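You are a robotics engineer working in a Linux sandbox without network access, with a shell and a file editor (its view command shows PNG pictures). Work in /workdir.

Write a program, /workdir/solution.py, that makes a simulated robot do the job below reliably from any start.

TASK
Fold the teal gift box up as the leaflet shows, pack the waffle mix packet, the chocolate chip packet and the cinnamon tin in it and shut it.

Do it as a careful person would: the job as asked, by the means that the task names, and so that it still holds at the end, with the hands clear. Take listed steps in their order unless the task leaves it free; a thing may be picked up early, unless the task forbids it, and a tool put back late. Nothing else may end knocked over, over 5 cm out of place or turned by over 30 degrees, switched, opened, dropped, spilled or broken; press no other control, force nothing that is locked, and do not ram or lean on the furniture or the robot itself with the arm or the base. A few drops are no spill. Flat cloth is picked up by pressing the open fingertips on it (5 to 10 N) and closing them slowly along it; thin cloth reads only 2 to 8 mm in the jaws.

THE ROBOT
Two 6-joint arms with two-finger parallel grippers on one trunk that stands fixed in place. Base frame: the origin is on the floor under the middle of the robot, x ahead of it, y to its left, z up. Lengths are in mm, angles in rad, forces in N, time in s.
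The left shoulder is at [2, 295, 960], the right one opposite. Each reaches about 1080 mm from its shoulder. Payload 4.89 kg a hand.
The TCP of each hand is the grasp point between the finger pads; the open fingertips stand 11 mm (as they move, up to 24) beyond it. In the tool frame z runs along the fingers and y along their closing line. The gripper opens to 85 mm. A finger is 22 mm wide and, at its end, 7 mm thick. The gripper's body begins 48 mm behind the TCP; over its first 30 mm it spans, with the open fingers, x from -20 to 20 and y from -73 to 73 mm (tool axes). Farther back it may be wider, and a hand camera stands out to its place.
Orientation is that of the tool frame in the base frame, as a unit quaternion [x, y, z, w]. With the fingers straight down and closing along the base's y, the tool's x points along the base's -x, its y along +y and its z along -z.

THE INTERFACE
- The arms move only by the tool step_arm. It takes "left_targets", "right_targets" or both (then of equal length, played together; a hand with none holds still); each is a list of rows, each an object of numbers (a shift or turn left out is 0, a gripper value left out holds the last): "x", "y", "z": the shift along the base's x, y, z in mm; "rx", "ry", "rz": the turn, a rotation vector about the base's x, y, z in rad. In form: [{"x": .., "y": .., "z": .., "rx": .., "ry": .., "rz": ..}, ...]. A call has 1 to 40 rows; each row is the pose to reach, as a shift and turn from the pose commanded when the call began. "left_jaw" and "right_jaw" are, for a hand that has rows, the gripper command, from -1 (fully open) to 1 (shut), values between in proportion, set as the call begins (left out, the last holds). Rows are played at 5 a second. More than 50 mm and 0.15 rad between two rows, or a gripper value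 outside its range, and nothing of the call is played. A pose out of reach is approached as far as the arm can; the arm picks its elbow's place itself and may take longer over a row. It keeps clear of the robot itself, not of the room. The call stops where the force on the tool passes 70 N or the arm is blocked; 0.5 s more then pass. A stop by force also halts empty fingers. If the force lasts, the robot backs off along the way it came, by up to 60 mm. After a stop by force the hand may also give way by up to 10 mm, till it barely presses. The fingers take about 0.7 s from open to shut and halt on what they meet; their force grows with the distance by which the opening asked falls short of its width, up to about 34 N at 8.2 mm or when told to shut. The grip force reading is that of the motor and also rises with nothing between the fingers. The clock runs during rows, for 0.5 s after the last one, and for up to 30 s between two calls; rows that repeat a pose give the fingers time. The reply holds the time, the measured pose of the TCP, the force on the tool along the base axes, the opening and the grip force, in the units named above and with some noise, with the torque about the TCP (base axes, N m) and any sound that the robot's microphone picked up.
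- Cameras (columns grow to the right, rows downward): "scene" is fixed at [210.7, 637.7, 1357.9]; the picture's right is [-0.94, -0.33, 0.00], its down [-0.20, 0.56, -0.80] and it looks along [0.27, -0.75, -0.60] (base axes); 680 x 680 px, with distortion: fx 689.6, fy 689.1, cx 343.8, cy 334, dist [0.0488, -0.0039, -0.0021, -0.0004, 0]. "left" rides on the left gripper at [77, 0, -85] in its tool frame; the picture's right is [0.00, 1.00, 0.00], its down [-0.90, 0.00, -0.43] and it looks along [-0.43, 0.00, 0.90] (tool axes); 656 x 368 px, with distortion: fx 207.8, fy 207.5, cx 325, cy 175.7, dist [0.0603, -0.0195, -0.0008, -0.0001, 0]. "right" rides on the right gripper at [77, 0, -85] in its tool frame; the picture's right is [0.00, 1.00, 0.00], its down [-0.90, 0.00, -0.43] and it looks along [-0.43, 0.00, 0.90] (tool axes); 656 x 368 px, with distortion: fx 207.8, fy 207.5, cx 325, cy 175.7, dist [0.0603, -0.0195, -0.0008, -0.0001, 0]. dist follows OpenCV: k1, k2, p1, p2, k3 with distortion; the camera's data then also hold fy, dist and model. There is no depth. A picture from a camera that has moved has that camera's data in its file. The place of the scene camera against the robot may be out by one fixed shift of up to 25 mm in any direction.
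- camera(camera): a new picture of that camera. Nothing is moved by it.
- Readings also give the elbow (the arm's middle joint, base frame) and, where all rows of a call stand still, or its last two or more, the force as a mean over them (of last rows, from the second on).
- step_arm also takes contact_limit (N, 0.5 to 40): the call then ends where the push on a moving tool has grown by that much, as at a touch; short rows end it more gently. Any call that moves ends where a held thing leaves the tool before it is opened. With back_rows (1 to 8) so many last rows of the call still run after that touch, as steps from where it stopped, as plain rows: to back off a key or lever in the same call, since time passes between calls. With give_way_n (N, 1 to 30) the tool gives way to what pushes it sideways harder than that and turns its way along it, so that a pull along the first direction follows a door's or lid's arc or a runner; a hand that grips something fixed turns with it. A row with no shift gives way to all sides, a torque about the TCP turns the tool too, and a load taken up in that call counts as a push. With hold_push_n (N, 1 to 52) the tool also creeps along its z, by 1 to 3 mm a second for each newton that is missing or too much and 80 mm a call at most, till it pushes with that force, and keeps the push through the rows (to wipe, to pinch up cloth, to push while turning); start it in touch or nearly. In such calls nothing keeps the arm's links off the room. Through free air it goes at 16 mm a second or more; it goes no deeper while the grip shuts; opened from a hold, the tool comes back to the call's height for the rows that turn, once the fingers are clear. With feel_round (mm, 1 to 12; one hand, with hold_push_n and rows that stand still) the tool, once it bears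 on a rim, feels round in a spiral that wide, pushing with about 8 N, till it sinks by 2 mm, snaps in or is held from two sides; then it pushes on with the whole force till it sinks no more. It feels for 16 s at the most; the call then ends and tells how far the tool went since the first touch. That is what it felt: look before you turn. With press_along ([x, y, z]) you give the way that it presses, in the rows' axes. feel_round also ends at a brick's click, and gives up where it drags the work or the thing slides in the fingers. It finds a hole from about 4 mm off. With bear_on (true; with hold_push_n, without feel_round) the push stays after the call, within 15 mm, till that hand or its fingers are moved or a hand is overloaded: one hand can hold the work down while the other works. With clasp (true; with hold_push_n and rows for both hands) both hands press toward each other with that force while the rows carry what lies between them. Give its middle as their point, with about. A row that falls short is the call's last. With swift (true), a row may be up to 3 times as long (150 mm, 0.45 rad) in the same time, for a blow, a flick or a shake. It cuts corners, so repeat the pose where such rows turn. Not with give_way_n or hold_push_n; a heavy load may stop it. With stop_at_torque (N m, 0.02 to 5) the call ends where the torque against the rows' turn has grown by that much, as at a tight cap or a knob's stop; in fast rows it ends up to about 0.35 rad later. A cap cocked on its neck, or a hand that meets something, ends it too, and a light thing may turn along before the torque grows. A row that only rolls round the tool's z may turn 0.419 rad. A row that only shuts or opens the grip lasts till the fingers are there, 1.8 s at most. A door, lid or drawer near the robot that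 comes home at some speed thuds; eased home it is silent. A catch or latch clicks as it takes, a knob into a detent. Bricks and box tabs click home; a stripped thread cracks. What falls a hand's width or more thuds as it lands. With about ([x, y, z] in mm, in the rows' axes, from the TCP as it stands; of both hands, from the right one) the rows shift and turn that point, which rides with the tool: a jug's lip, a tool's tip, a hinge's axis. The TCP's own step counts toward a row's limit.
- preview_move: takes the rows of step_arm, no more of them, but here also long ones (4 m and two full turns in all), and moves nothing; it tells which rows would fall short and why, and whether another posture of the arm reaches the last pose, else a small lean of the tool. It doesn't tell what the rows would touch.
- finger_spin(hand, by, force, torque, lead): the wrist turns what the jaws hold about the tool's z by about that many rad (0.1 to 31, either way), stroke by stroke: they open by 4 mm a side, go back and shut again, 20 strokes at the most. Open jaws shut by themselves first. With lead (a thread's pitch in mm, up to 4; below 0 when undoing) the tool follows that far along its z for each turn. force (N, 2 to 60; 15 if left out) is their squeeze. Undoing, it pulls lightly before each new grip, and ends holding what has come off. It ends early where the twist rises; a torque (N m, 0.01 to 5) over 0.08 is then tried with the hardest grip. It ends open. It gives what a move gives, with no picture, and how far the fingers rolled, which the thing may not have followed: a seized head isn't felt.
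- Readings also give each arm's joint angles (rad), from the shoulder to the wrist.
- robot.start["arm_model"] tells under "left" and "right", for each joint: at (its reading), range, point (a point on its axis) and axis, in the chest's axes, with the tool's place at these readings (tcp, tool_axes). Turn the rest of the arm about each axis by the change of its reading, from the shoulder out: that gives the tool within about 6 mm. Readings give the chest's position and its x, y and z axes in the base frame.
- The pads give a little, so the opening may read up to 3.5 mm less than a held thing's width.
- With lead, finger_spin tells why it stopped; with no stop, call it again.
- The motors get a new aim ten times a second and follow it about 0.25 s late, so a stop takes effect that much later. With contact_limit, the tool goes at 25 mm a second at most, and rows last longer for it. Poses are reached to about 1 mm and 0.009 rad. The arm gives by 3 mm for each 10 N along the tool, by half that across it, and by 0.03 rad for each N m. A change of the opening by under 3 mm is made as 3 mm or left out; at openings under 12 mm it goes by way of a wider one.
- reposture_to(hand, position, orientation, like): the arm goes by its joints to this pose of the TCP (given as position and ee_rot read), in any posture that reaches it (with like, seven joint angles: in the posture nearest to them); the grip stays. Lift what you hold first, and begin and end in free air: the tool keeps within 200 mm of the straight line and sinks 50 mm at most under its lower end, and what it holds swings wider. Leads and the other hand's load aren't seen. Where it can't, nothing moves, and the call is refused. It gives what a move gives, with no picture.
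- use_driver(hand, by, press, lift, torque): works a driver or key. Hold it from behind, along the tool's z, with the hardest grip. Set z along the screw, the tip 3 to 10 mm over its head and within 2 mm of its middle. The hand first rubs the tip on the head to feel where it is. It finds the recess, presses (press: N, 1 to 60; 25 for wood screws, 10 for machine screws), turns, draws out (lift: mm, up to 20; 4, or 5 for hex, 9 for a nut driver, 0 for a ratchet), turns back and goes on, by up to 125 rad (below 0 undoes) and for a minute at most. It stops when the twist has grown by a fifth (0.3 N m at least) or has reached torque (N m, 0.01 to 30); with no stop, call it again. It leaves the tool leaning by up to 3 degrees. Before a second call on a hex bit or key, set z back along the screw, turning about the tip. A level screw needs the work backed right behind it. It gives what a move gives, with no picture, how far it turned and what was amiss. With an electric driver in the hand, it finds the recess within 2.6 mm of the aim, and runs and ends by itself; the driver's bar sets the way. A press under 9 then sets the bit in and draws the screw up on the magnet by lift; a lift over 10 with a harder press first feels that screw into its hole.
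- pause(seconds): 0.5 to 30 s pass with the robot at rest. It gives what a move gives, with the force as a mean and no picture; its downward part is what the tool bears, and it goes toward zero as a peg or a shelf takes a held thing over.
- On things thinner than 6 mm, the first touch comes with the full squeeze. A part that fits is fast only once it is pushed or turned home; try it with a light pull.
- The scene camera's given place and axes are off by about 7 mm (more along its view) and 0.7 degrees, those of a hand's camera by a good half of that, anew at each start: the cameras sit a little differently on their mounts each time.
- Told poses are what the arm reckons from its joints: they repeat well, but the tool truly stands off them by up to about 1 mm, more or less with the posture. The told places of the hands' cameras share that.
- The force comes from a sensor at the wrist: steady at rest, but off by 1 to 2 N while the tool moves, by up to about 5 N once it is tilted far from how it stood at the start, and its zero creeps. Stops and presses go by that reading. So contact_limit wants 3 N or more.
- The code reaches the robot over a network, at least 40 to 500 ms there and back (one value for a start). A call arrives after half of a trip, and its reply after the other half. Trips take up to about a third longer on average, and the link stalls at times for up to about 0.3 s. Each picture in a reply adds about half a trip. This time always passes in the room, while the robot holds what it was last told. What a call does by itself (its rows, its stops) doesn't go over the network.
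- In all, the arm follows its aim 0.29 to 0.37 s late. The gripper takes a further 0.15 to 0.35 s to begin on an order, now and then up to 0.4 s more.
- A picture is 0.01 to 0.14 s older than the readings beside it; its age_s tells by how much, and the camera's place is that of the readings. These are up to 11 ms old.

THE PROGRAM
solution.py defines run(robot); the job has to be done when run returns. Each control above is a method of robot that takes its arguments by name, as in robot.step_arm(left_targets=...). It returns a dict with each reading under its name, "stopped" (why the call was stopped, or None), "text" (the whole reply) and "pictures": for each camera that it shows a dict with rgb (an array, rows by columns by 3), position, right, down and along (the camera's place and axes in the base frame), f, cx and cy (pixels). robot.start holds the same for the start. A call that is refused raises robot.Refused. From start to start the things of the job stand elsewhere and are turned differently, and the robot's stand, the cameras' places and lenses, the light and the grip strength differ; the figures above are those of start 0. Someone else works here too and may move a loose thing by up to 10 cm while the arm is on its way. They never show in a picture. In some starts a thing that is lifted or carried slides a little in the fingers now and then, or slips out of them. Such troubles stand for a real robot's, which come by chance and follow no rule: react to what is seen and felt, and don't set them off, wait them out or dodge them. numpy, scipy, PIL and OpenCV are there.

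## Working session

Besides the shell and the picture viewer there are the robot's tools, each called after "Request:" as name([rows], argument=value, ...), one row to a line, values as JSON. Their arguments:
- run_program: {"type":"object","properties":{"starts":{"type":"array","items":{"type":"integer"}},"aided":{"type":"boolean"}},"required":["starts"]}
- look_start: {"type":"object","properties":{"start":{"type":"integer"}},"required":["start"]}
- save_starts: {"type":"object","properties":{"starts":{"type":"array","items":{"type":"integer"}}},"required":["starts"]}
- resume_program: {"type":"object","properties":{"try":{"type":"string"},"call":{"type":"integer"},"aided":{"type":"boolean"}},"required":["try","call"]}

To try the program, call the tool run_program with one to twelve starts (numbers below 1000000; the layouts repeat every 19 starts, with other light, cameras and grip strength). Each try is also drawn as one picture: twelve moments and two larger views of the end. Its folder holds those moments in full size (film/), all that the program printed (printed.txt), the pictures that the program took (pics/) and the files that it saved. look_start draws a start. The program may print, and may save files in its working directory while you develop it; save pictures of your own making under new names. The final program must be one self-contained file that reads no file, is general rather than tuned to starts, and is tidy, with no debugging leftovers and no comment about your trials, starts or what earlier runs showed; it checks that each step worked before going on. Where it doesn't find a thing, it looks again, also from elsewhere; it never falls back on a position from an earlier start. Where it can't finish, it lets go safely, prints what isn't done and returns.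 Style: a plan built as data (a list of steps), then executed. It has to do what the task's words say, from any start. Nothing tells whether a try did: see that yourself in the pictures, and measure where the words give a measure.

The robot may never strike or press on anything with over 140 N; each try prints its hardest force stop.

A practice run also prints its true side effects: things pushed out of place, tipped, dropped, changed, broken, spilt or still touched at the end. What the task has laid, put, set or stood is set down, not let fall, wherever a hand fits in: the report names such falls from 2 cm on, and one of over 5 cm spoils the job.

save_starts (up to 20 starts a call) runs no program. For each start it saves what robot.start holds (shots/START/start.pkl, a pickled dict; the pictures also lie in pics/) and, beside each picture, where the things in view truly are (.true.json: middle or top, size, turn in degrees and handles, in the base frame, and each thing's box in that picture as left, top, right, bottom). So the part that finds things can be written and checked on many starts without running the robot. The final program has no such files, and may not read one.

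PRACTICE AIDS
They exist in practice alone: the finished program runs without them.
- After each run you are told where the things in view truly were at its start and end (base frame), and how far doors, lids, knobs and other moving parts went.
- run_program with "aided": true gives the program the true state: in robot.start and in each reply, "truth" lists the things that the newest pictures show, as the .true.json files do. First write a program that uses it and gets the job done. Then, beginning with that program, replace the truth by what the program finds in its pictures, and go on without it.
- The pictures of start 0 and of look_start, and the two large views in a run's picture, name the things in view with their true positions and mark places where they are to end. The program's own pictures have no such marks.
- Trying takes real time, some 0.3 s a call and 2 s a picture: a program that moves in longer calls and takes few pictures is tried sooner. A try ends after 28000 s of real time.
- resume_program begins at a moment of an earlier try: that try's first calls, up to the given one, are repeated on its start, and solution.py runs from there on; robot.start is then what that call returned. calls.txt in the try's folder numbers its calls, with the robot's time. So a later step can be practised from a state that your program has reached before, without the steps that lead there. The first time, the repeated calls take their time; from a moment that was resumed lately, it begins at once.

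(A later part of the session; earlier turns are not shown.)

```bash
cd /workdir && cat dev/p0_*.py dev/p3_*.py
```

```text
"""Fold the teal gift box, pack the two packets and the tin in it, and shut it.

Lengths are in mm and angles in degrees. The box frame has its origin under the
middle of the floor panel, u toward the lid, v to the left and z up.
"""
from collections import namedtuple
from contextlib import suppress

import cv2
import numpy as np
from scipy.spatial.transform import Rotation
import pickle, traceback  #DEV
np.set_printoptions(precision=1, suppress=True, linewidth=200)  #DEV


class Trouble(Exception):
    """A step did not come out as meant."""


def require(condition, otherwise):
    if not condition:
        raise Trouble(otherwise)


# ---------------------------------------------------------------- geometry

def vec(*values):
    return np.array(values, float)


def unit(vectors):
    return vectors / np.maximum(np.linalg.norm(vectors, axis=-1, keepdims=True), 1e-9)


def sin(angle):
    return np.sin(np.radians(angle))


def cos(angle):
    return np.cos(np.radians(angle))


def wrap(angle, period=360):
    return (angle + period / 2) % period - period / 2


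def turn(axis, angle):
    """The rotation matrix about a unit axis."""
    x, y, z = axis
    cross = np.array([[0, -z, y], [z, 0, -x], [-y, x, 0]], float)
    return np.eye(3) + sin(angle) * cross + (1 - cos(angle)) * cross @ cross


def rise(angle):
    """The direction in the u-z plane that is this far above +u."""
    return vec(cos(angle), 0, sin(angle))


X, Y, Z = np.eye(3)

# ---------------------------------------------------------------- the box

CARD = 1.8           # thickness
HALF_U = 55.7        # from the middle to the creases of the front and back wall
HALF_V = 90.8        # from the middle to the creases of the side walls
WALL = 58.2          # height of the walls
EAR_V = 88.5         # from the middle to the creases of the ears
LID = 109.7          # from the lid's crease to that of the tuck flap
WING_V = 82.4        # from the middle to the creases of the lid's wings
LEFT, RIGHT = 1, -1
SIDES = {LEFT: 'left', RIGHT: 'right'}

Panel = namedtuple('Panel', 'name parent crease axis outline')


def blank_panels():
    """The flat blank as a tree of panels; a positive angle folds a panel up."""
    def whole(half):
        return half + [(u, -v) for u, v in reversed(half)]

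    back, tuck = HALF_U + WALL, HALF_U + WALL + LID
    ear = [(58.5, EAR_V), (58.5, 136), (62.5, 140), (96.5, 140), (110.5, 115), (112, EAR_V)]
    wing = [(116.5, WING_V), (121.5, 98), (127.5, 106), (141, 118), (163, 132), (201.5, 132),
            (219, WING_V)]
    panels = [
        Panel('floor', None, (0, 0), Y, whole([(-HALF_U, HALF_V), (HALF_U, HALF_V)])),
        Panel('front wall', 'floor', (-HALF_U, 0), Y,
              whole([(-103.7, 4), (-108, 9), (-back, 11.3), (-back, EAR_V), (-HALF_U, EAR_V)])),
        Panel('back wall', 'floor', (HALF_U, 0), -Y, whole([(HALF_U, EAR_V), (back, EAR_V)])),
        Panel('lid', 'back wall', (back, 0), -Y, whole([(back, WING_V), (tuck, WING_V)])),
        Panel('tuck flap', 'lid', (tuck, 0), -Y,
              whole([(tuck, 78), (258, 78), (268.5, 73), (274.5, 64.5), (276.5, 56)])),
    ]
    for sign, side in SIDES.items():
        for name, parent, outline in (
                ('front ear', 'front wall', [(-u, v) for u, v in ear]),
                ('back ear', 'back wall', ear),
                ('outer wall', 'floor',
                 [(-56.7, HALF_V), (-56.7, 148.7), (56.7, 148.7), (56.7, HALF_V)]),
                ('wall top', side + ' outer wall',
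                 [(-53.6, 148.7), (-53.6, 153.5), (53.6, 153.5), (53.6, 148.7)]),
                ('inner wall', side + ' wall top',
                 [(-53.6, 153.5), (-50.4, 210), (50.4, 210), (53.6, 153.5)]),
                ('lid wing', 'lid', wing)):
            outline = [(u, sign * v) for u, v in outline]
            panels.append(Panel(f'{side} {name}', parent, outline[0], sign * X, outline))
    return panels


PANELS = blank_panels()
INDEX = {panel.name: k for k, panel in enumerate(PANELS)}
CREASES = [panel.name for panel in PANELS[1:]]
CORNERS = np.array([(u, v, 0) for panel in PANELS for u, v in panel.outline], float)


def panel_raster():
    """Which panel lies at each half millimetre of the flat blank (-1: none)."""
    raster = np.full((1200, 1200), -1, np.int16)
    for k, panel in enumerate(PANELS):
        corners = np.round((np.array(panel.outline) + 300) * 32).astype(np.int32)
        cv2.fillPoly(raster, [corners], k, shift=4)
    return raster


def outline_samples(spacing=4):
    """Points along all panel outlines: panel index, place and outward normal."""
    owners, places, normals = [], [], []
    for k, panel in enumerate(PANELS):
        corners = np.array([(u, v, 0) for u, v in panel.outline], float)
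        following = np.roll(corners, -1, axis=0)
        sense = np.sign(np.cross(corners, following)[:, 2].sum())
        for a, b in zip(corners, following):
            count = int(np.linalg.norm(b - a) / spacing)
            for share in (np.arange(count) + 1) / (count + 1):
                owners.append(k)
                places.append(a + share * (b - a))
                normals.append(sense * np.cross(unit(b - a), Z))
    return np.array(owners), np.array(places), np.array(normals)


RASTER = panel_raster()
EDGE_OWNER, EDGE_PLACE, EDGE_NORMAL = outline_samples()


def flat_box(x, y, z, heading):
    """The state of a box: its place and heading, and the angle of every crease."""
    return dict(x=x, y=y, z=z, heading=heading, **dict.fromkeys(CREASES, 0.0))


def box_frame(box):
    return vec(box['x'], box['y'], box['z']), turn(Z, box['heading'])


def panel_frames(box):
    """Rotations and shifts that take each panel from the flat blank to the base frame."""
    origin, axes = box_frame(box)
    rotations, shifts = [axes], [origin + Z * CARD / 2]
    for panel in PANELS[1:]:
        parent, crease = INDEX[panel.parent], vec(*panel.crease, 0)
        fold = turn(panel.axis, box[panel.name])
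        rotations.append(rotations[parent] @ fold)
        shifts.append(shifts[parent] + rotations[parent] @ (crease - fold @ crease))
    return np.array(rotations), np.array(shifts)


def cast(frames, eye, rays):
    """The first panel that each ray meets (-1: none), and how far away."""
    rotations, shifts = frames
    starts = np.einsum('kji,kj->ki', rotations, eye - shifts)[:, None]
    ways = rays @ rotations
    with np.errstate(divide='ignore', invalid='ignore'):
        reach = np.nan_to_num(-starts[..., 2] / ways[..., 2], posinf=-1, neginf=-1)
    cells = np.clip((starts[..., :2] + reach[..., None] * ways[..., :2] + 300.25) * 2, 0, 1199)
    met = RASTER[cells[..., 1].astype(int), cells[..., 0].astype(int)]
    reach = np.where((met == np.arange(len(PANELS))[:, None]) & (reach > 0), reach, np.inf)
    nearest = reach.min(axis=0)
    return np.where(np.isfinite(nearest), reach.argmin(axis=0), -1), nearest


# ---------------------------------------------------------------- the grippers

def tip_depth(gap):
    """How far the fingertips stand beyond the TCP at this opening."""
    return np.sqrt(57.5 ** 2 - (37 - (85 - gap) / 2) ** 2) - 33


def gripper_balls(gap):
    """Balls (x, y, z, radius in the tool frame) that cover a gripper and its wrist."""
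    tip, half = tip_depth(gap), gap / 2
    finger = [(half + 3, tip - 7, 14), (half + 5, tip - 19, 15), (half + 6, tip - 32, 17),
              (half + 18, tip - 47, 23), (half / 2 + 34, -48, 25), (46, -72, 28)]
    body = [(0, 0, -75, 37), (-35, 0, -98, 32), (0, 0, -120, 48), (0, 0, -165, 50),
            (0, 0, -215, 60), (0, 0, -270, 70), (77, 0, -95, 27)]
    return np.array([(0, sign * y, z, r) for y, z, r in finger for sign in (1, -1)] + body)


# ---------------------------------------------------------------- moving the hands

Pose = namedtuple('Pose', 'place axes')
DOWN = np.diag([-1.0, 1.0, -1.0])
SHUT, OPEN = 0, 85
CAMERA = vec(77, 0, -85)     # in the tool frame


def attitude(pitch=0, lean=0, roll=0):
    """Tool axes in a hand's own frame, in which v points to that hand's side.

    The wrist leans toward +u by pitch and outward by lean. With roll 0 the jaws close along v
    and the camera is toward -u; with roll -90 they close along u and the camera is outside.
    """
    return turn(X, -lean) @ turn(Y, pitch) @ turn(Z, roll) @ DOWN


def tips(gap=SHUT):
    """The point midway between the fingertips, in the tool frame."""
    return vec(0, 0, tip_depth(gap))


def pad(axes, toward, gap):
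    """The tip of the inner face of the finger that lies in a direction, in the tool frame."""
    return vec(0, np.sign(axes[:, 1] @ toward) * gap / 2, tip_depth(gap))


def shifted(pose, shift):
    return Pose(pose.place + shift, pose.axes)


def drawn_back(pose, distance):
    return shifted(pose, -distance * pose.axes[:, 2])


def rotation_between(start, end):
    return Rotation.from_matrix(end.axes @ start.axes.T).as_rotvec()


def rows_needed(start, end, step):
    """How many rows of at most step mm and 0.13 rad lead from one pose to another."""
    return max(1, int(np.ceil(max(np.linalg.norm(end.place - start.place) / step,
                                  np.linalg.norm(rotation_between(start, end)) / 0.13))))


def rows_between(start, end, count):
    twist = rotation_between(start, end)
    return [Pose(start.place + share * (end.place - start.place),
                 Rotation.from_rotvec(share * twist).as_matrix() @ start.axes)
            for share in np.linspace(0, 1, count + 1)[1:]]


def rows_through(start, poses, step):
    return [row for a, b in zip([start, *poses], poses)
            for row in rows_between(a, b, rows_needed(a, b, step))]


def move_together(paths, step):
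    """Takes both hands gently through their poses, in step with each other.

    Returns whether they got to the end without meeting anything.
    """
    legs = {hand: list(zip([hand.aim, *poses], poses)) for hand, poses in paths.items()}
    counts = np.max([[rows_needed(*leg, step) for leg in own] for own in legs.values()], axis=0)
    rows = {hand: [row for leg, count in zip(own, counts) for row in rows_between(*leg, count)]
            for hand, own in legs.items()}
    for first in range(0, counts.sum(), 40):
        targets = {}
        for hand in paths:
            targets.update(hand.targets(rows[hand][first:first + 40]))
        reply = hand.job.reply = hand.job.robot.step_arm(**targets, contact_limit=12)
        hand.job.note('together', first, counts.sum(), reply['stopped'], *[(h.where(), h.force()) for h in paths])  #DEV
        failed = reply['stopped'] or 'out of reach' in reply['text']
        for hand in paths:
            hand.aim = hand.pose() if failed else rows[hand][first:first + 40][-1]
        if failed:
            return False
    return True


class Hand:
    """One arm. Its own frame is the box frame, mirrored for the right hand."""

    def __init__(self, job, sign):
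        self.job, self.sign, self.name = job, sign, SIDES[sign]
        self.mirror = np.diag([1.0, sign, 1.0])
        self.mount = np.zeros(6)
        self.aim = self.pose()
        self.holding = None

    @property
    def other(self):
        return self.job.hands[-self.sign]

    # readings

    def reading(self, name):
        return np.array(self.job.reply[f'{self.name}_{name}'], float)

    def pose(self):
        return Pose(self.reading('position'), Rotation.from_quat(self.reading('ee_rot')).as_matrix())

    def gap(self):
        return float(self.reading('finger_gap'))

    def force(self):
        """The force on the tool in the hand's own frame."""
        steady = f'{self.name}_mean force' in self.job.reply
        return self.reading('mean force' if steady else 'ft_force') @ self.frame()

    def balls(self, pose=None, gap=None):
        pose = pose or self.pose()
        balls = gripper_balls(np.clip(self.gap() if gap is None else gap, SHUT, OPEN))
        return np.column_stack([balls[:, :3] @ pose.axes.T + pose.place, balls[:, 3]])

    def view(self):
        picture = self.job.robot.camera(camera=self.name)['pictures'][self.name]
        return View(picture, self.mount, np.vstack([self.balls(), self.other.balls()]))

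    # poses

    def frame(self):
        return box_frame(self.job.box)[1] @ self.mirror

    def at(self, point, axes, offset=tips()):
        """The pose that puts a point of the tool at a point of the hand's own frame."""
        origin, frame = box_frame(self.job.box)[0], self.frame()
        return Pose(origin + frame @ (np.asarray(point, float) - axes @ offset),
                    frame @ axes @ self.mirror)

    def over(self, place, axes, offset=tips()):
        """The pose that puts a point of the tool at a place in the base frame."""
        return Pose(place - self.mirror @ axes @ offset, self.mirror @ axes @ self.mirror)

    def where(self, offset=tips()):
        """Where a point of the tool is, in the hand's own frame."""
        place, axes = self.pose()
        return (place + axes @ self.mirror @ offset - box_frame(self.job.box)[0]) @ self.frame()

    def by(self, *shift):
        """The commanded pose, shifted in the hand's own frame."""
        return shifted(self.aim, self.frame() @ vec(*shift))

    def swung(self, pose, point, rotation):
        """A pose turned about a point, both the point and the turn being in the own frame."""
        frame = self.frame()
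        centre, rotation = box_frame(self.job.box)[0] + frame @ point, frame @ rotation @ frame.T
        return Pose(centre + rotation @ (pose.place - centre), rotation @ pose.axes)

    # motion

    def targets(self, rows):
        return {f'{self.name}_targets': [
            dict(zip(('x', 'y', 'z', 'rx', 'ry', 'rz'),
                     map(float, [*(row.place - self.aim.place), *rotation_between(self.aim, row)])))
            for row in rows]}

    def play(self, rows, gap, options):
        """One call of the arm. Returns why it stopped early, or None."""
        if gap is not None:
            options = {**options, f'{self.name}_jaw': float(1 - gap / 42.5)}
        reply = self.job.reply = self.job.robot.step_arm(**self.targets(rows), **options)
        self.job.clicks += reply['text'].count('click')
        self.job.told(self, reply, rows, options)  #DEV
        pose, short = self.pose(), 'out of reach' in reply['text']
        load = pose.axes.T @ self.reading('ft_force')
        astray = np.linalg.norm(load) < 3 and np.linalg.norm(pose.place - rows[-1].place) > 1.6
        if reply['stopped'] and "row's line" in reply['text']:
            way = unit(rows[-1].place - self.aim.place)
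            self.aim = shifted(self.aim, way * (way @ (pose.place - self.aim.place)))
        elif reply['stopped'] or short or astray:
            self.aim = pose
        elif 'hold_push_n' in options:
            self.aim = shifted(pose, -pose.axes @ (load * (0.15, 0.15, 0.3)))
        else:
            self.aim = rows[-1]
        if np.linalg.norm(pose.place - rows[-1].place) > 6 and short:
            raise Trouble(f'the {self.name} hand could not reach its aim')
        return reply['text'] if reply['stopped'] else None

    def move(self, *poses, step=40, gap=None, **options):
        """Moves through poses. With a contact_limit, returns whether it touched something."""
        rows = rows_through(self.aim, poses, step)
        for _ in range(30):
            stop = self.play(rows[:40], gap, options)
            if stop is None:
                rows = rows[40:]
            elif 'changed by as much' in stop:
                return True
            elif 'left the tool' in stop:
                require(self.holding not in ITEMS, f'the {self.name} hand lost what it held')
                reached = np.argmin([np.linalg.norm(row.place - self.aim.place) for row in rows[:40]])
                rows = rows[reached:]
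            else:
                raise Trouble(f'the {self.name} hand met something')
            if not rows:
                return False
            rows = rows_through(self.aim, rows, 45)
        raise Trouble(f'the {self.name} hand keeps stopping')

    def reaches(self, *poses):
        return 'short by' not in self.job.robot.preview_move(**self.targets(poses))['text']

    def lift_to(self, height):
        """Goes straight up, if need be, till the fingertips are this high above the table."""
        missing = height - self.where()[2]
        if missing > 3:
            self.move(self.by(0, 0, missing))

    def stay(self, rows=2, **options):
        self.move(*[self.aim] * rows, **options)

    def grip(self, gap):
        self.stay(1, gap=gap)

    def feel(self, pose, force=3, step=1.5):
        """Moves slowly toward a pose till it touches something."""
        if not self.move(pose, step=step, contact_limit=force):
            raise Trouble(f'the {self.name} hand felt nothing where it should have')

    def bear_down(self, force):
        """Presses down, and goes on pressing while the other hand works."""
        self.stay(4, hold_push_n=force, bear_on=True, press_along=[0, 0, -1])
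```

```bash
cd /workdir && cat dev/p5_*.py
```

```text
# ---------------------------------------------------------------- holding and measuring the box

UPRIGHT = attitude(0, 0, -90)
PINCHED = ('front wall', 'side wall', 'lid')     # what a hand holds between its jaws


def release(hand):
    """Lets go of the box, and lifts the fingers out of it."""
    if hand.holding in PINCHED:
        hand.grip(48)
    if hand.holding:
        hand.move(hand.by(0, 0, 30), hand.by(0, 0, 100))
    hand.holding = None


def lookout(hand, u=10):
    """The pose above and beside the box in which a free hand waits and watches."""
    return hand.at((u, 235, 320), attitude(0, 30, -90), CAMERA)


def withdraw(hand):
    release(hand)
    if np.linalg.norm(hand.aim.place - lookout(hand).place) > 5:
        u, v, _ = hand.where()
        hand.lift_to(hand.job.free_height() if u > 20 and v < 190 else 110)
        hand.move(lookout(hand), lookout(hand), gap=OPEN)


def withdraw_both(job):
    for hand in sorted(job.hands.values(), key=lambda hand: hand.where()[1]):
        withdraw(hand)


def look(job, *creases):
    """Measures the box with the free hands' cameras; the creases named may have any angle.

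    If the box isn't as expected, it looks again from elsewhere and searches more widely.
    """
    hands = [hand for hand in job.hands.values() if not hand.holding]
    views = []
    for shift in (0, -60, 60):
        for hand in hands:
            withdraw(hand)
            if shift:
                hand.move(*[lookout(hand, shift)] * 2)
            views.append(hand.view())
        likeness, box = Likeness(views, job.box), job.box
        if shift:
            creases += ('lid',) if job.latched else ('lid', 'back wall', 'front wall')
            for span in (120, 30, 8):
                offsets = np.linspace(-span, span, 13)
                box = likeness.search(box, dict(x=box['x'] + offsets, y=box['y'] + offsets,
                                                heading=box['heading'] + offsets / 4), 2)
        options = {name: range(-40, 91, 5) if name == 'lid' else range(-10, 136, 5)
                   for name in creases}
        leeway = dict(x=5, y=5, heading=3, **dict.fromkeys(CREASES, 2))
        leeway.update(dict.fromkeys(('front wall', 'back wall', 'lid', *creases), 8))
        fit = fit_box(views, likeness.search(box, options, 2), leeway)
        job.fitted(' '.join(hand.name for hand in hands), fit, views)  #DEV
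        if fit.share > 0.7:
            job.box = fit.box
            return
    raise Trouble('the box does not look as it should')


def look_unheld(job, *creases):
    withdraw_both(job)
    look(job, *creases)


def press_on(hand, what, u, v, axes, gap, force):
    """Holds the box down with the fingertips on a panel that lies flat."""
    poses = [hand.at((u, v, z), axes, tips(gap)) for z in (150, 26, 13, 8, -6)]
    hand.move(*poses[:4], gap=gap)
    hand.feel(poses[4])
    hand.bear_down(force)
    hand.holding = what


def pinch(hand, what):
    hand.stay(2, gap=SHUT)
    hand.holding = what
    hand.job.note('pinched', what, hand.gap(), hand.reading('gripper_force'), hand.force())  #DEV


def front_wall_grip(hand, angle=90):
    return hand.at(vec(-HALF_U, 50, 0) + 24 * rise(180 - angle), attitude(angle - 90, 0, -90))


def hold_front_wall(hand, angle=90):
    """Holds the box by its front wall, and that wall at an angle."""
    if hand.holding != 'front wall':
        look_unheld(hand.job)
        pose, out = front_wall_grip(hand, angle), -hand.frame()[:, 0]
        hand.move(*(shifted(pose, 6 * out + z * Z) for z in (110, 45)), gap=50)
        hand.move(shifted(pose, 4 * out + 10 * Z), pose, step=20)
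        pinch(hand, 'front wall')
    hand.move(front_wall_grip(hand, angle))
    hand.job.box['front wall'] = angle


def tilt_box(holder, edge, angles):
    """Rolls the box, held by its front wall, about an edge on the holder's side."""
    holder.move(*(holder.swung(front_wall_grip(holder), vec(0, *edge), turn(X, -angle))
                  for angle in angles))


def bring_box(hand, place):
    """Slides the box by its front wall to a place, square to the robot."""
    hold_front_wall(hand)
    lifted = hand.by(0, 0, 1.5)
    hand.job.box.update(x=place[0], y=place[1], heading=0)
    goal = front_wall_grip(hand)
    hand.move(lifted, shifted(goal, 1.5 * Z), goal, step=12)


# ---------------------------------------------------------------- the front and the back wall

OVERFOLD = 146     # from here these two walls spring back to nearly upright


def springs_back_to(angle):
    """About where a crease comes to rest after it was bent this far."""
    return max(0, 0.6 * (angle - 14))


def lift_front_edge(hand):
    """Presses a fingertip against the front wall's edge and swings it up by friction."""
    box, axes, push = hand.job.box, attitude(1, 0, -90), 6
    face, first = tips() + 7 * np.sign(axes[0, 1]) * Y, box['front wall']
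    edge = -HALF_U - WALL * cos(first)

    def finger(u, z):
        return hand.at((u, 30, z), axes, face)

    def swing(angles):
        """Follows the edge round the crease, and returns how much push is then missing."""
        hand.move(*(finger(u + WALL * (cos(first) - cos(angle)),
                           z + WALL * (sin(angle) - sin(first))) for angle in angles))
        return push - (idle - hand.force()) @ rise(-angles[-1])

    hand.move(*(finger(edge - 11, z) for z in (150, 26, 11, 5)), gap=SHUT)
    hand.feel(finger(edge - 11, -5))
    z, idle = hand.where(face)[2], hand.force() * X
    hand.feel(finger(edge + 7, z), 4, 1.2)
    u = hand.where(face)[0] + 1.5
    for _ in range(8):
        missing = swing([first] * 3)
        if missing < 1:
            break
        u += min(1.7, missing / 3 + 0.3)
    hand.job.note('edge', u - edge, hand.where(face), idle, hand.force())  #DEV
    for angle in np.arange(first, 46, 12):
        missing = swing(angle + vec(3, 6, 9, 12, 12))
        hand.job.note('  lift', angle + 12, missing, hand.force())  #DEV
        box['front wall'] = max(first, springs_back_to(angle + (12 if missing < 4 else 3)))
        if missing >= 4:
            break
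        u += np.clip(missing / 3, -1, 1)
    hand.move(hand.by(-20, 0, 25), hand.by(-20, 30, 90))


def overfold_front_wall(hand):
    """Sweeps the front wall well past upright with the inner face of an open finger."""
    def finger(point, pitch, lean=0):
        axes = attitude(pitch, lean, -90)
        return hand.at(point, axes, pad(axes, -X, OPEN))

    def against(angle):
        along, outward = rise(180 - angle), rise(270 - angle)
        return finger(vec(-HALF_U, 50, 1) + np.interp(angle, (10, 40), (50, 45)) * along + outward,
                      np.interp(angle, (60, 130), (-25, -5)), np.interp(angle, (30, 90), (0, 25)))

    first = np.clip(hand.job.box['front wall'] - 14, 8, 25)
    hand.move(*(finger((u, 50, z), -25) for u, z in ((-125, 130), (-132, 45), (-123, 9))), gap=OPEN)
    hand.move(*map(against, np.linspace(first, OVERFOLD, 24)), against(OVERFOLD))
    hand.move(*map(against, np.linspace(OVERFOLD, 55, 11)))
    hand.move(hand.by(0, 10, 90))
    hand.job.box['front wall'] = 78


def raise_front_wall(job):
    for side in (RIGHT, RIGHT, RIGHT, LEFT):
        hand = job.hands[side]
        look_unheld(job)
        if job.box['front wall'] < 14 and not blank_ready(job, 3):
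            slide_blank(job)
            look_unheld(job)
        press_on(hand.other, 'floor', 22, 35, attitude(), OPEN, 40)
        if job.box['front wall'] < 14:
            lift_front_edge(hand)
        if job.box['front wall'] >= 14:
            overfold_front_wall(hand)
            return look(job, 'front wall')
    raise Trouble('its edge did not come up')


def on_lid(wall, lid, along, behind=0):
    """A point along the lid from its crease, at these angles of the back wall and the lid."""
    return (vec(HALF_U, 0, CARD / 2) + WALL * rise(wall) + along * rise(wall + lid)
            + behind * rise(wall + lid - 90))


def lid_grip(hand, wall, lid, along, twist=0):
    return hand.at(on_lid(wall, lid, along) + 50 * Y, attitude(90 - wall - lid + twist, 0, -90))


def scoop_lid(hand):
    """Gets a finger under the tuck flap of the tilted box, lifts it and grips flap and lid."""
    axes = attitude(30, 0, -90)

    def finger(point):
        return hand.at(point + 50 * Y, axes, pad(axes, X, OPEN))

    hand.move(finger(vec(220, 20, 200)), finger(vec(270, 0, 120)), gap=OPEN)
    tilt_box(hand.other, (137.5, 3.3), (3, 6, 9, 12, 14))
    hand.move(finger(vec(288, 0, 55)), finger(vec(283, 0, 22)), step=20)
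    hand.move(finger(vec(270, 0, 10)), finger(vec(257, 0, 8)), step=10)
    tilt_box(hand.other, (137.5, 3.3), (10, 6, 3, 0))
    hand.move(*(finger(on_lid(0.3 * angle, 0.7 * angle, 162, 1)
                       - np.interp(angle, (15, 60), (38, 48)) * rise(60))
                for angle in np.linspace(15, 57, 12)))
    pose, behind = lid_grip(hand, 16, 44, 92), hand.frame() @ rise(-30)
    for gap, short in ((50, 8), (20, 4), (8, 0)):
        hand.move(*[drawn_back(shifted(pose, -behind * gap / 2), short)] * 2, gap=gap)
    hand.move(*[pose] * 4, gap=SHUT)
    hand.holding = 'lid'
    hand.job.box.update({'back wall': 16, 'lid': 44})


def seize_lid(hand):
    """Comes over the end of the raised tuck flap and grips flap and lid together."""
    wall, lid = hand.job.box['back wall'], hand.job.box['lid']
    hand.move(lid_grip(hand, wall, lid, 200), lid_grip(hand, wall, lid, 110), gap=OPEN)
    hand.move(*[lid_grip(hand, wall, lid, 100)] * 3, gap=13)
    hand.move(lid_grip(hand, wall, lid, 92), step=2, contact_limit=3)
    pinch(hand, 'lid')


def raise_back_wall(job):
    """Overfolds the back wall, with the lid for a handle."""
    hand, holder = job.hands[RIGHT], job.hands[LEFT]
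    if job.box['back wall'] + job.box['lid'] < 40:
        bring_box(holder, job.table.stations()[1])
        scoop_lid(hand)
        release(holder)
        job.box['front wall'] = 78
        press_on(holder, 'side flap', 0, 178, attitude(0, 10, -90), 70, 30)
    else:
        press_on(holder, 'side flap', 0, 178, attitude(0, 10, -90), 70, 30)
        seize_lid(hand)
    wall, lid = job.box['back wall'], job.box['lid']
    hand.move(*(lid_grip(hand, wall + (90 - wall) * share,
                         lid * np.interp(share, (0, 0.46, 1), (1, 0.23, 0)), 91)
                for share in np.linspace(0, 1, 14)))
    job.box.update({'back wall': 90, 'lid': 0})
    hand.stay(4, hold_push_n=6)
    along = hand.where()[2] - on_lid(90, 0, 0)[2] + 1
    job.note('lid held at', along, hand.force())  #DEV
    require(82 < along < 102, 'the lid is not in the fingers')
    # With the lid drawn taut, a twist backward makes its crease buckle toward the floor panel.
    hand.move(*(lid_grip(hand, 90, 0, along + 2, twist) for twist in (0, 6, 12, 18, 18)))
    hand.move(*(lid_grip(hand, wall, lid, along, twist)
                for wall, lid, twist in np.linspace((96, -15, 14), (151, -33, 6), 14)))
    job.note('swept', hand.gap(), hand.force())  #DEV
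    hand.stay(15)
    hand.move(*(lid_grip(hand, *angles, along) for angles in np.linspace((151, -33), (80, 22), 12)))
    hand.move(lid_grip(hand, 82, 3, along), step=10)
    hand.grip(OPEN)
    release(hand)
    job.box.update({'back wall': 75, 'lid': 0})
    look(job, 'back wall', 'lid')


def is_centred(job, slack=1):
    return (np.linalg.norm(job.place() - job.table.stations()[2]) < 12 * slack
            and abs(job.box['heading']) < 4 * slack)


def centre_box(job):
    bring_box(job.hands[RIGHT], job.table.stations()[2])
    look(job)


# ---------------------------------------------------------------- the ears and the side walls

def fold_ear(job, side, end):
    """Sweeps an ear inward, low down, so that its wall isn't pushed over."""
    hand, name = job.hands[side], f'{SIDES[side]} {end} ear'
    hold_front_wall(hand.other, 84)
    sign, wall = (1 if end == 'back' else -1), job.box[f'{end} wall']
    pitches, leans, low = {'back': ((16, 2, -20, -24), (38, 15), 11),
                           'front': ((-8, -2, 8, 14), (18, 12), 16)}[end]
    up, inward = (rise(angle) * (sign, 1, 1) for angle in (wall, wall + 90))

    def finger(angle, clearance=0):
        along = cos(angle) * Y + sin(angle) * inward
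        behind = sin(angle) * Y - cos(angle) * inward
        axes = attitude(np.interp(angle, (0, 25, 80, 130), pitches),
                        np.interp(angle, (70, 130), leans), -90)
        height = low + 10 * max(0, sin(angle))
        point = (vec(sign * HALF_U, EAR_V, 1) + 35 * along + height * up
                 + (np.abs(behind @ axes) @ (9, 8, 0) + 1 + clearance) * behind)
        return hand.at((*point[:2], height), axes)

    first = np.clip(job.box[name] - 10, -10, 40)
    hand.move(hand.at((0, 200, 150), attitude(0, 30, -90)), drawn_back(finger(first, 12), 100),
              finger(first, 12), gap=SHUT)
    hand.move(*map(finger, np.linspace(first, 165, 18)))
    hand.move(*map(finger, np.linspace(165, 70, 9)), drawn_back(finger(70, 4), 110))
    hand.move(hand.by(0, 60, 30))
    job.box[name] = 87
    look(job, name)


def press_ears(hand):
    """Bears on the slanted tops of two ears, which pulls the front and back wall upright."""
    def fingers(z, gap):
        return hand.at((0, 89, z), UPRIGHT, tips(gap))

    hand.move(hand.at((-25, 89, 110), UPRIGHT), gap=76)
    hand.holding = 'ears'
    for _ in range(3):
        hand.move(fingers(70, 76), fingers(70, 76), gap=76)
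        hand.move(fingers(55, 76), step=1.5, contact_limit=3)
        for gap, z in ((62, 58), (48, 55.5), (36, 52.5), (26, 50)):
            hand.move(*[fingers(z, gap)] * 3, gap=gap)
        hand.bear_down(15)
        hand.job.note('ears pressed', hand.where(tips(26)))  #DEV
        if hand.where(tips(26))[2] < 51:
            hand.job.box.update({'front wall': 90, 'back wall': 90})
            return
        hand.move(fingers(75, 26))
    raise Trouble('the ears did not go down')


def hold_side_wall(hand):
    if hand.holding != 'side wall':
        look_unheld(hand.job)
        hand.move(*(hand.at((-10, 88.6, z), attitude()) for z in (130, 70, 20)), gap=40)
        pinch(hand, 'side wall')


def swing_side_flap(hand, angles):
    """Leads a shut finger, under the side flap, round the flap's crease."""
    radii = np.interp(angles, (13, 25, 45, 65, 85), (104, 98, 87, 79, 77))
    hand.move(*(hand.at((0, HALF_V + radius * cos(angle), radius * sin(angle)), attitude(0, 45))
                for radius, angle in zip(radii, angles)))


def scoop_side_flap(hand):
    """Gets a finger under the side flap while the other hand tilts the box, and stands it up."""
    holder, level, axes = hand.other, hand.other.aim, attitude(0, 45)

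    def tilt(angles):
        holder.move(*(holder.swung(level, HALF_V * Y, turn(X, -angle)) for angle in angles))

    hand.move(hand.at((0, 231, 130), axes), hand.at((0, 226, 12), axes), gap=SHUT)
    tilt((4, 8, 11))
    hand.move(hand.at((0, 195, 9), axes), hand.at((0, 193, 24), axes), step=12)
    tilt((7, 3, 0))
    swing_side_flap(hand, np.linspace(13, 83, 14))
    likeness = Likeness([hand.view()], hand.job.box)
    flat, up = (likeness.score({**hand.job.box, f'{hand.name} outer wall': angle})
                for angle in (0, 83))
    hand.job.note('flap scores', flat, up)  #DEV
    require(up > flat, 'the finger missed the side flap')


def steady_walls(hand):
    """Has the other hand keep the front and back wall upright, so that a side wall fits."""
    if hand.other.sign in hand.job.latched:
        hold_side_wall(hand.other)
    else:
        hold_front_wall(hand)     # or the fingers on the ears would drag the box along
        press_ears(hand.other)
        release(hand)


def stand_side_flap(hand):
    """Stands a side flap upright, beside the upright front and back wall."""
    job, outer = hand.job, f'{hand.name} outer wall'
    way_under = [hand.at((0, v, z), attitude(0, 45)) for v, z in ((235, 130), (215, 22), (191, 25))]
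    if job.box[outer] < 25 and job.latched:
        steady_walls(hand)
        return scoop_side_flap(hand)
    if job.box[outer] < 25:
        hold_front_wall(hand.other)
        scoop_side_flap(hand)
        swing_side_flap(hand, np.linspace(83, 25, 7))
        hand.move(*reversed(way_under))
        job.box[outer] = springs_back_to(83)
    steady_walls(hand)
    hand.move(*way_under, gap=SHUT)
    swing_side_flap(hand, np.linspace(20, 83, 12))


def astride_wall(hand, stages, step=8):
    """Moves the outer fingertip to each v and z in turn, with the hand's lean and opening."""
    for v, z, lean, gap in stages:
        axes = attitude(0, lean)
        hand.move(*[hand.at((0, v, z), axes, pad(axes, Y, gap))] * 2, step=step, gap=gap)


def curl_inner_wall(hand):
    """One finger backs the outer wall while the other bends the inner wall over."""
    stand_side_flap(hand)
    astride_wall(hand, [(95.8, 64, 45, 22), (93.8, 48, 45, 48)])


def catch_inner_wall(hand):
    """Takes a side wall that is curled over, but has not locked, between the fingers again."""
    if hand.job.box[f'{hand.name} outer wall'] < 80:
        steady_walls(hand)
    astride_wall(hand, [(190, 110, 45, 75), (160, 25, 45, 75)], 40)
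    astride_wall(hand, [(120, 30, 45, 75), (93.8, 42, 45, 75), (93.8, 44, 45, 48)])


def press_wall_home(hand):
    """Pushes the doubled wall down with the palm, lightly pinched, till both tabs click."""
    job, slanted = hand.job, attitude(-43)
    hand.move(hand.at((10, 89, 22), attitude(-15)), hand.at((28, 89, 26), slanted))
    hand.grip(5)
    if hand.other.holding == 'ears':
        release(hand.other)
    if FAIL: FAIL.pop(); press_on(hand.other, 'side flap', 0, 178, attitude(0, 25, -90), 70, 30); hand.grip(40); hand.move(hand.at((10, 89, 30), attitude(-15)), hand.at((-10, 89, 110), attitude())); return False  #DEV
    hand.move(hand.at((28, 89, 11), slanted), step=1.5, contact_limit=9)
    for _ in range(14):
        if job.clicks >= 2 or hand.force()[2] > 50:
            break
        hand.move(hand.by(0, 0, -1.6))
    job.note('home', job.clicks, hand.where(), hand.force())  #DEV
    hand.move(hand.by(0, 0, 4))
    if job.clicks < 2 and not hand.other.holding:     # a loose wall clings to the fingers
        press_on(hand.other, 'side flap', 0, 178, attitude(0, 25, -90), 70, 30)
    hand.grip(40)
    hand.move(hand.at((10, 89, 30), attitude(-15)), hand.at((-10, 89, 110), attitude()))


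def fold_side_wall(job, side):
    hand = job.hands[side]
    outer, top, inner = (f'{hand.name} {part}' for part in ('outer wall', 'wall top', 'inner wall'))
    job.latched.discard(side)
    if job.box[inner] < 45:
        job.clicks = 0
        curl_inner_wall(hand)
    else:
        catch_inner_wall(hand)
    job.box.update({outer: 52, top: 36, inner: 72})     # so it springs open unless it locks
    astride_wall(hand, [(92.8, 36, 32, 50), (92.8, 25, 18, 42), (92.8, 17, 8, 26), (93.8, 15, 0, 13)])
    press_wall_home(hand)
    if job.clicks >= 2:
        job.latched.add(side)
        job.box.update({outer: 90, top: 88, inner: 92, 'front wall': 88, 'back wall': 88})
    look(job, 'lid', outer)
FAIL = []  #DEV
```

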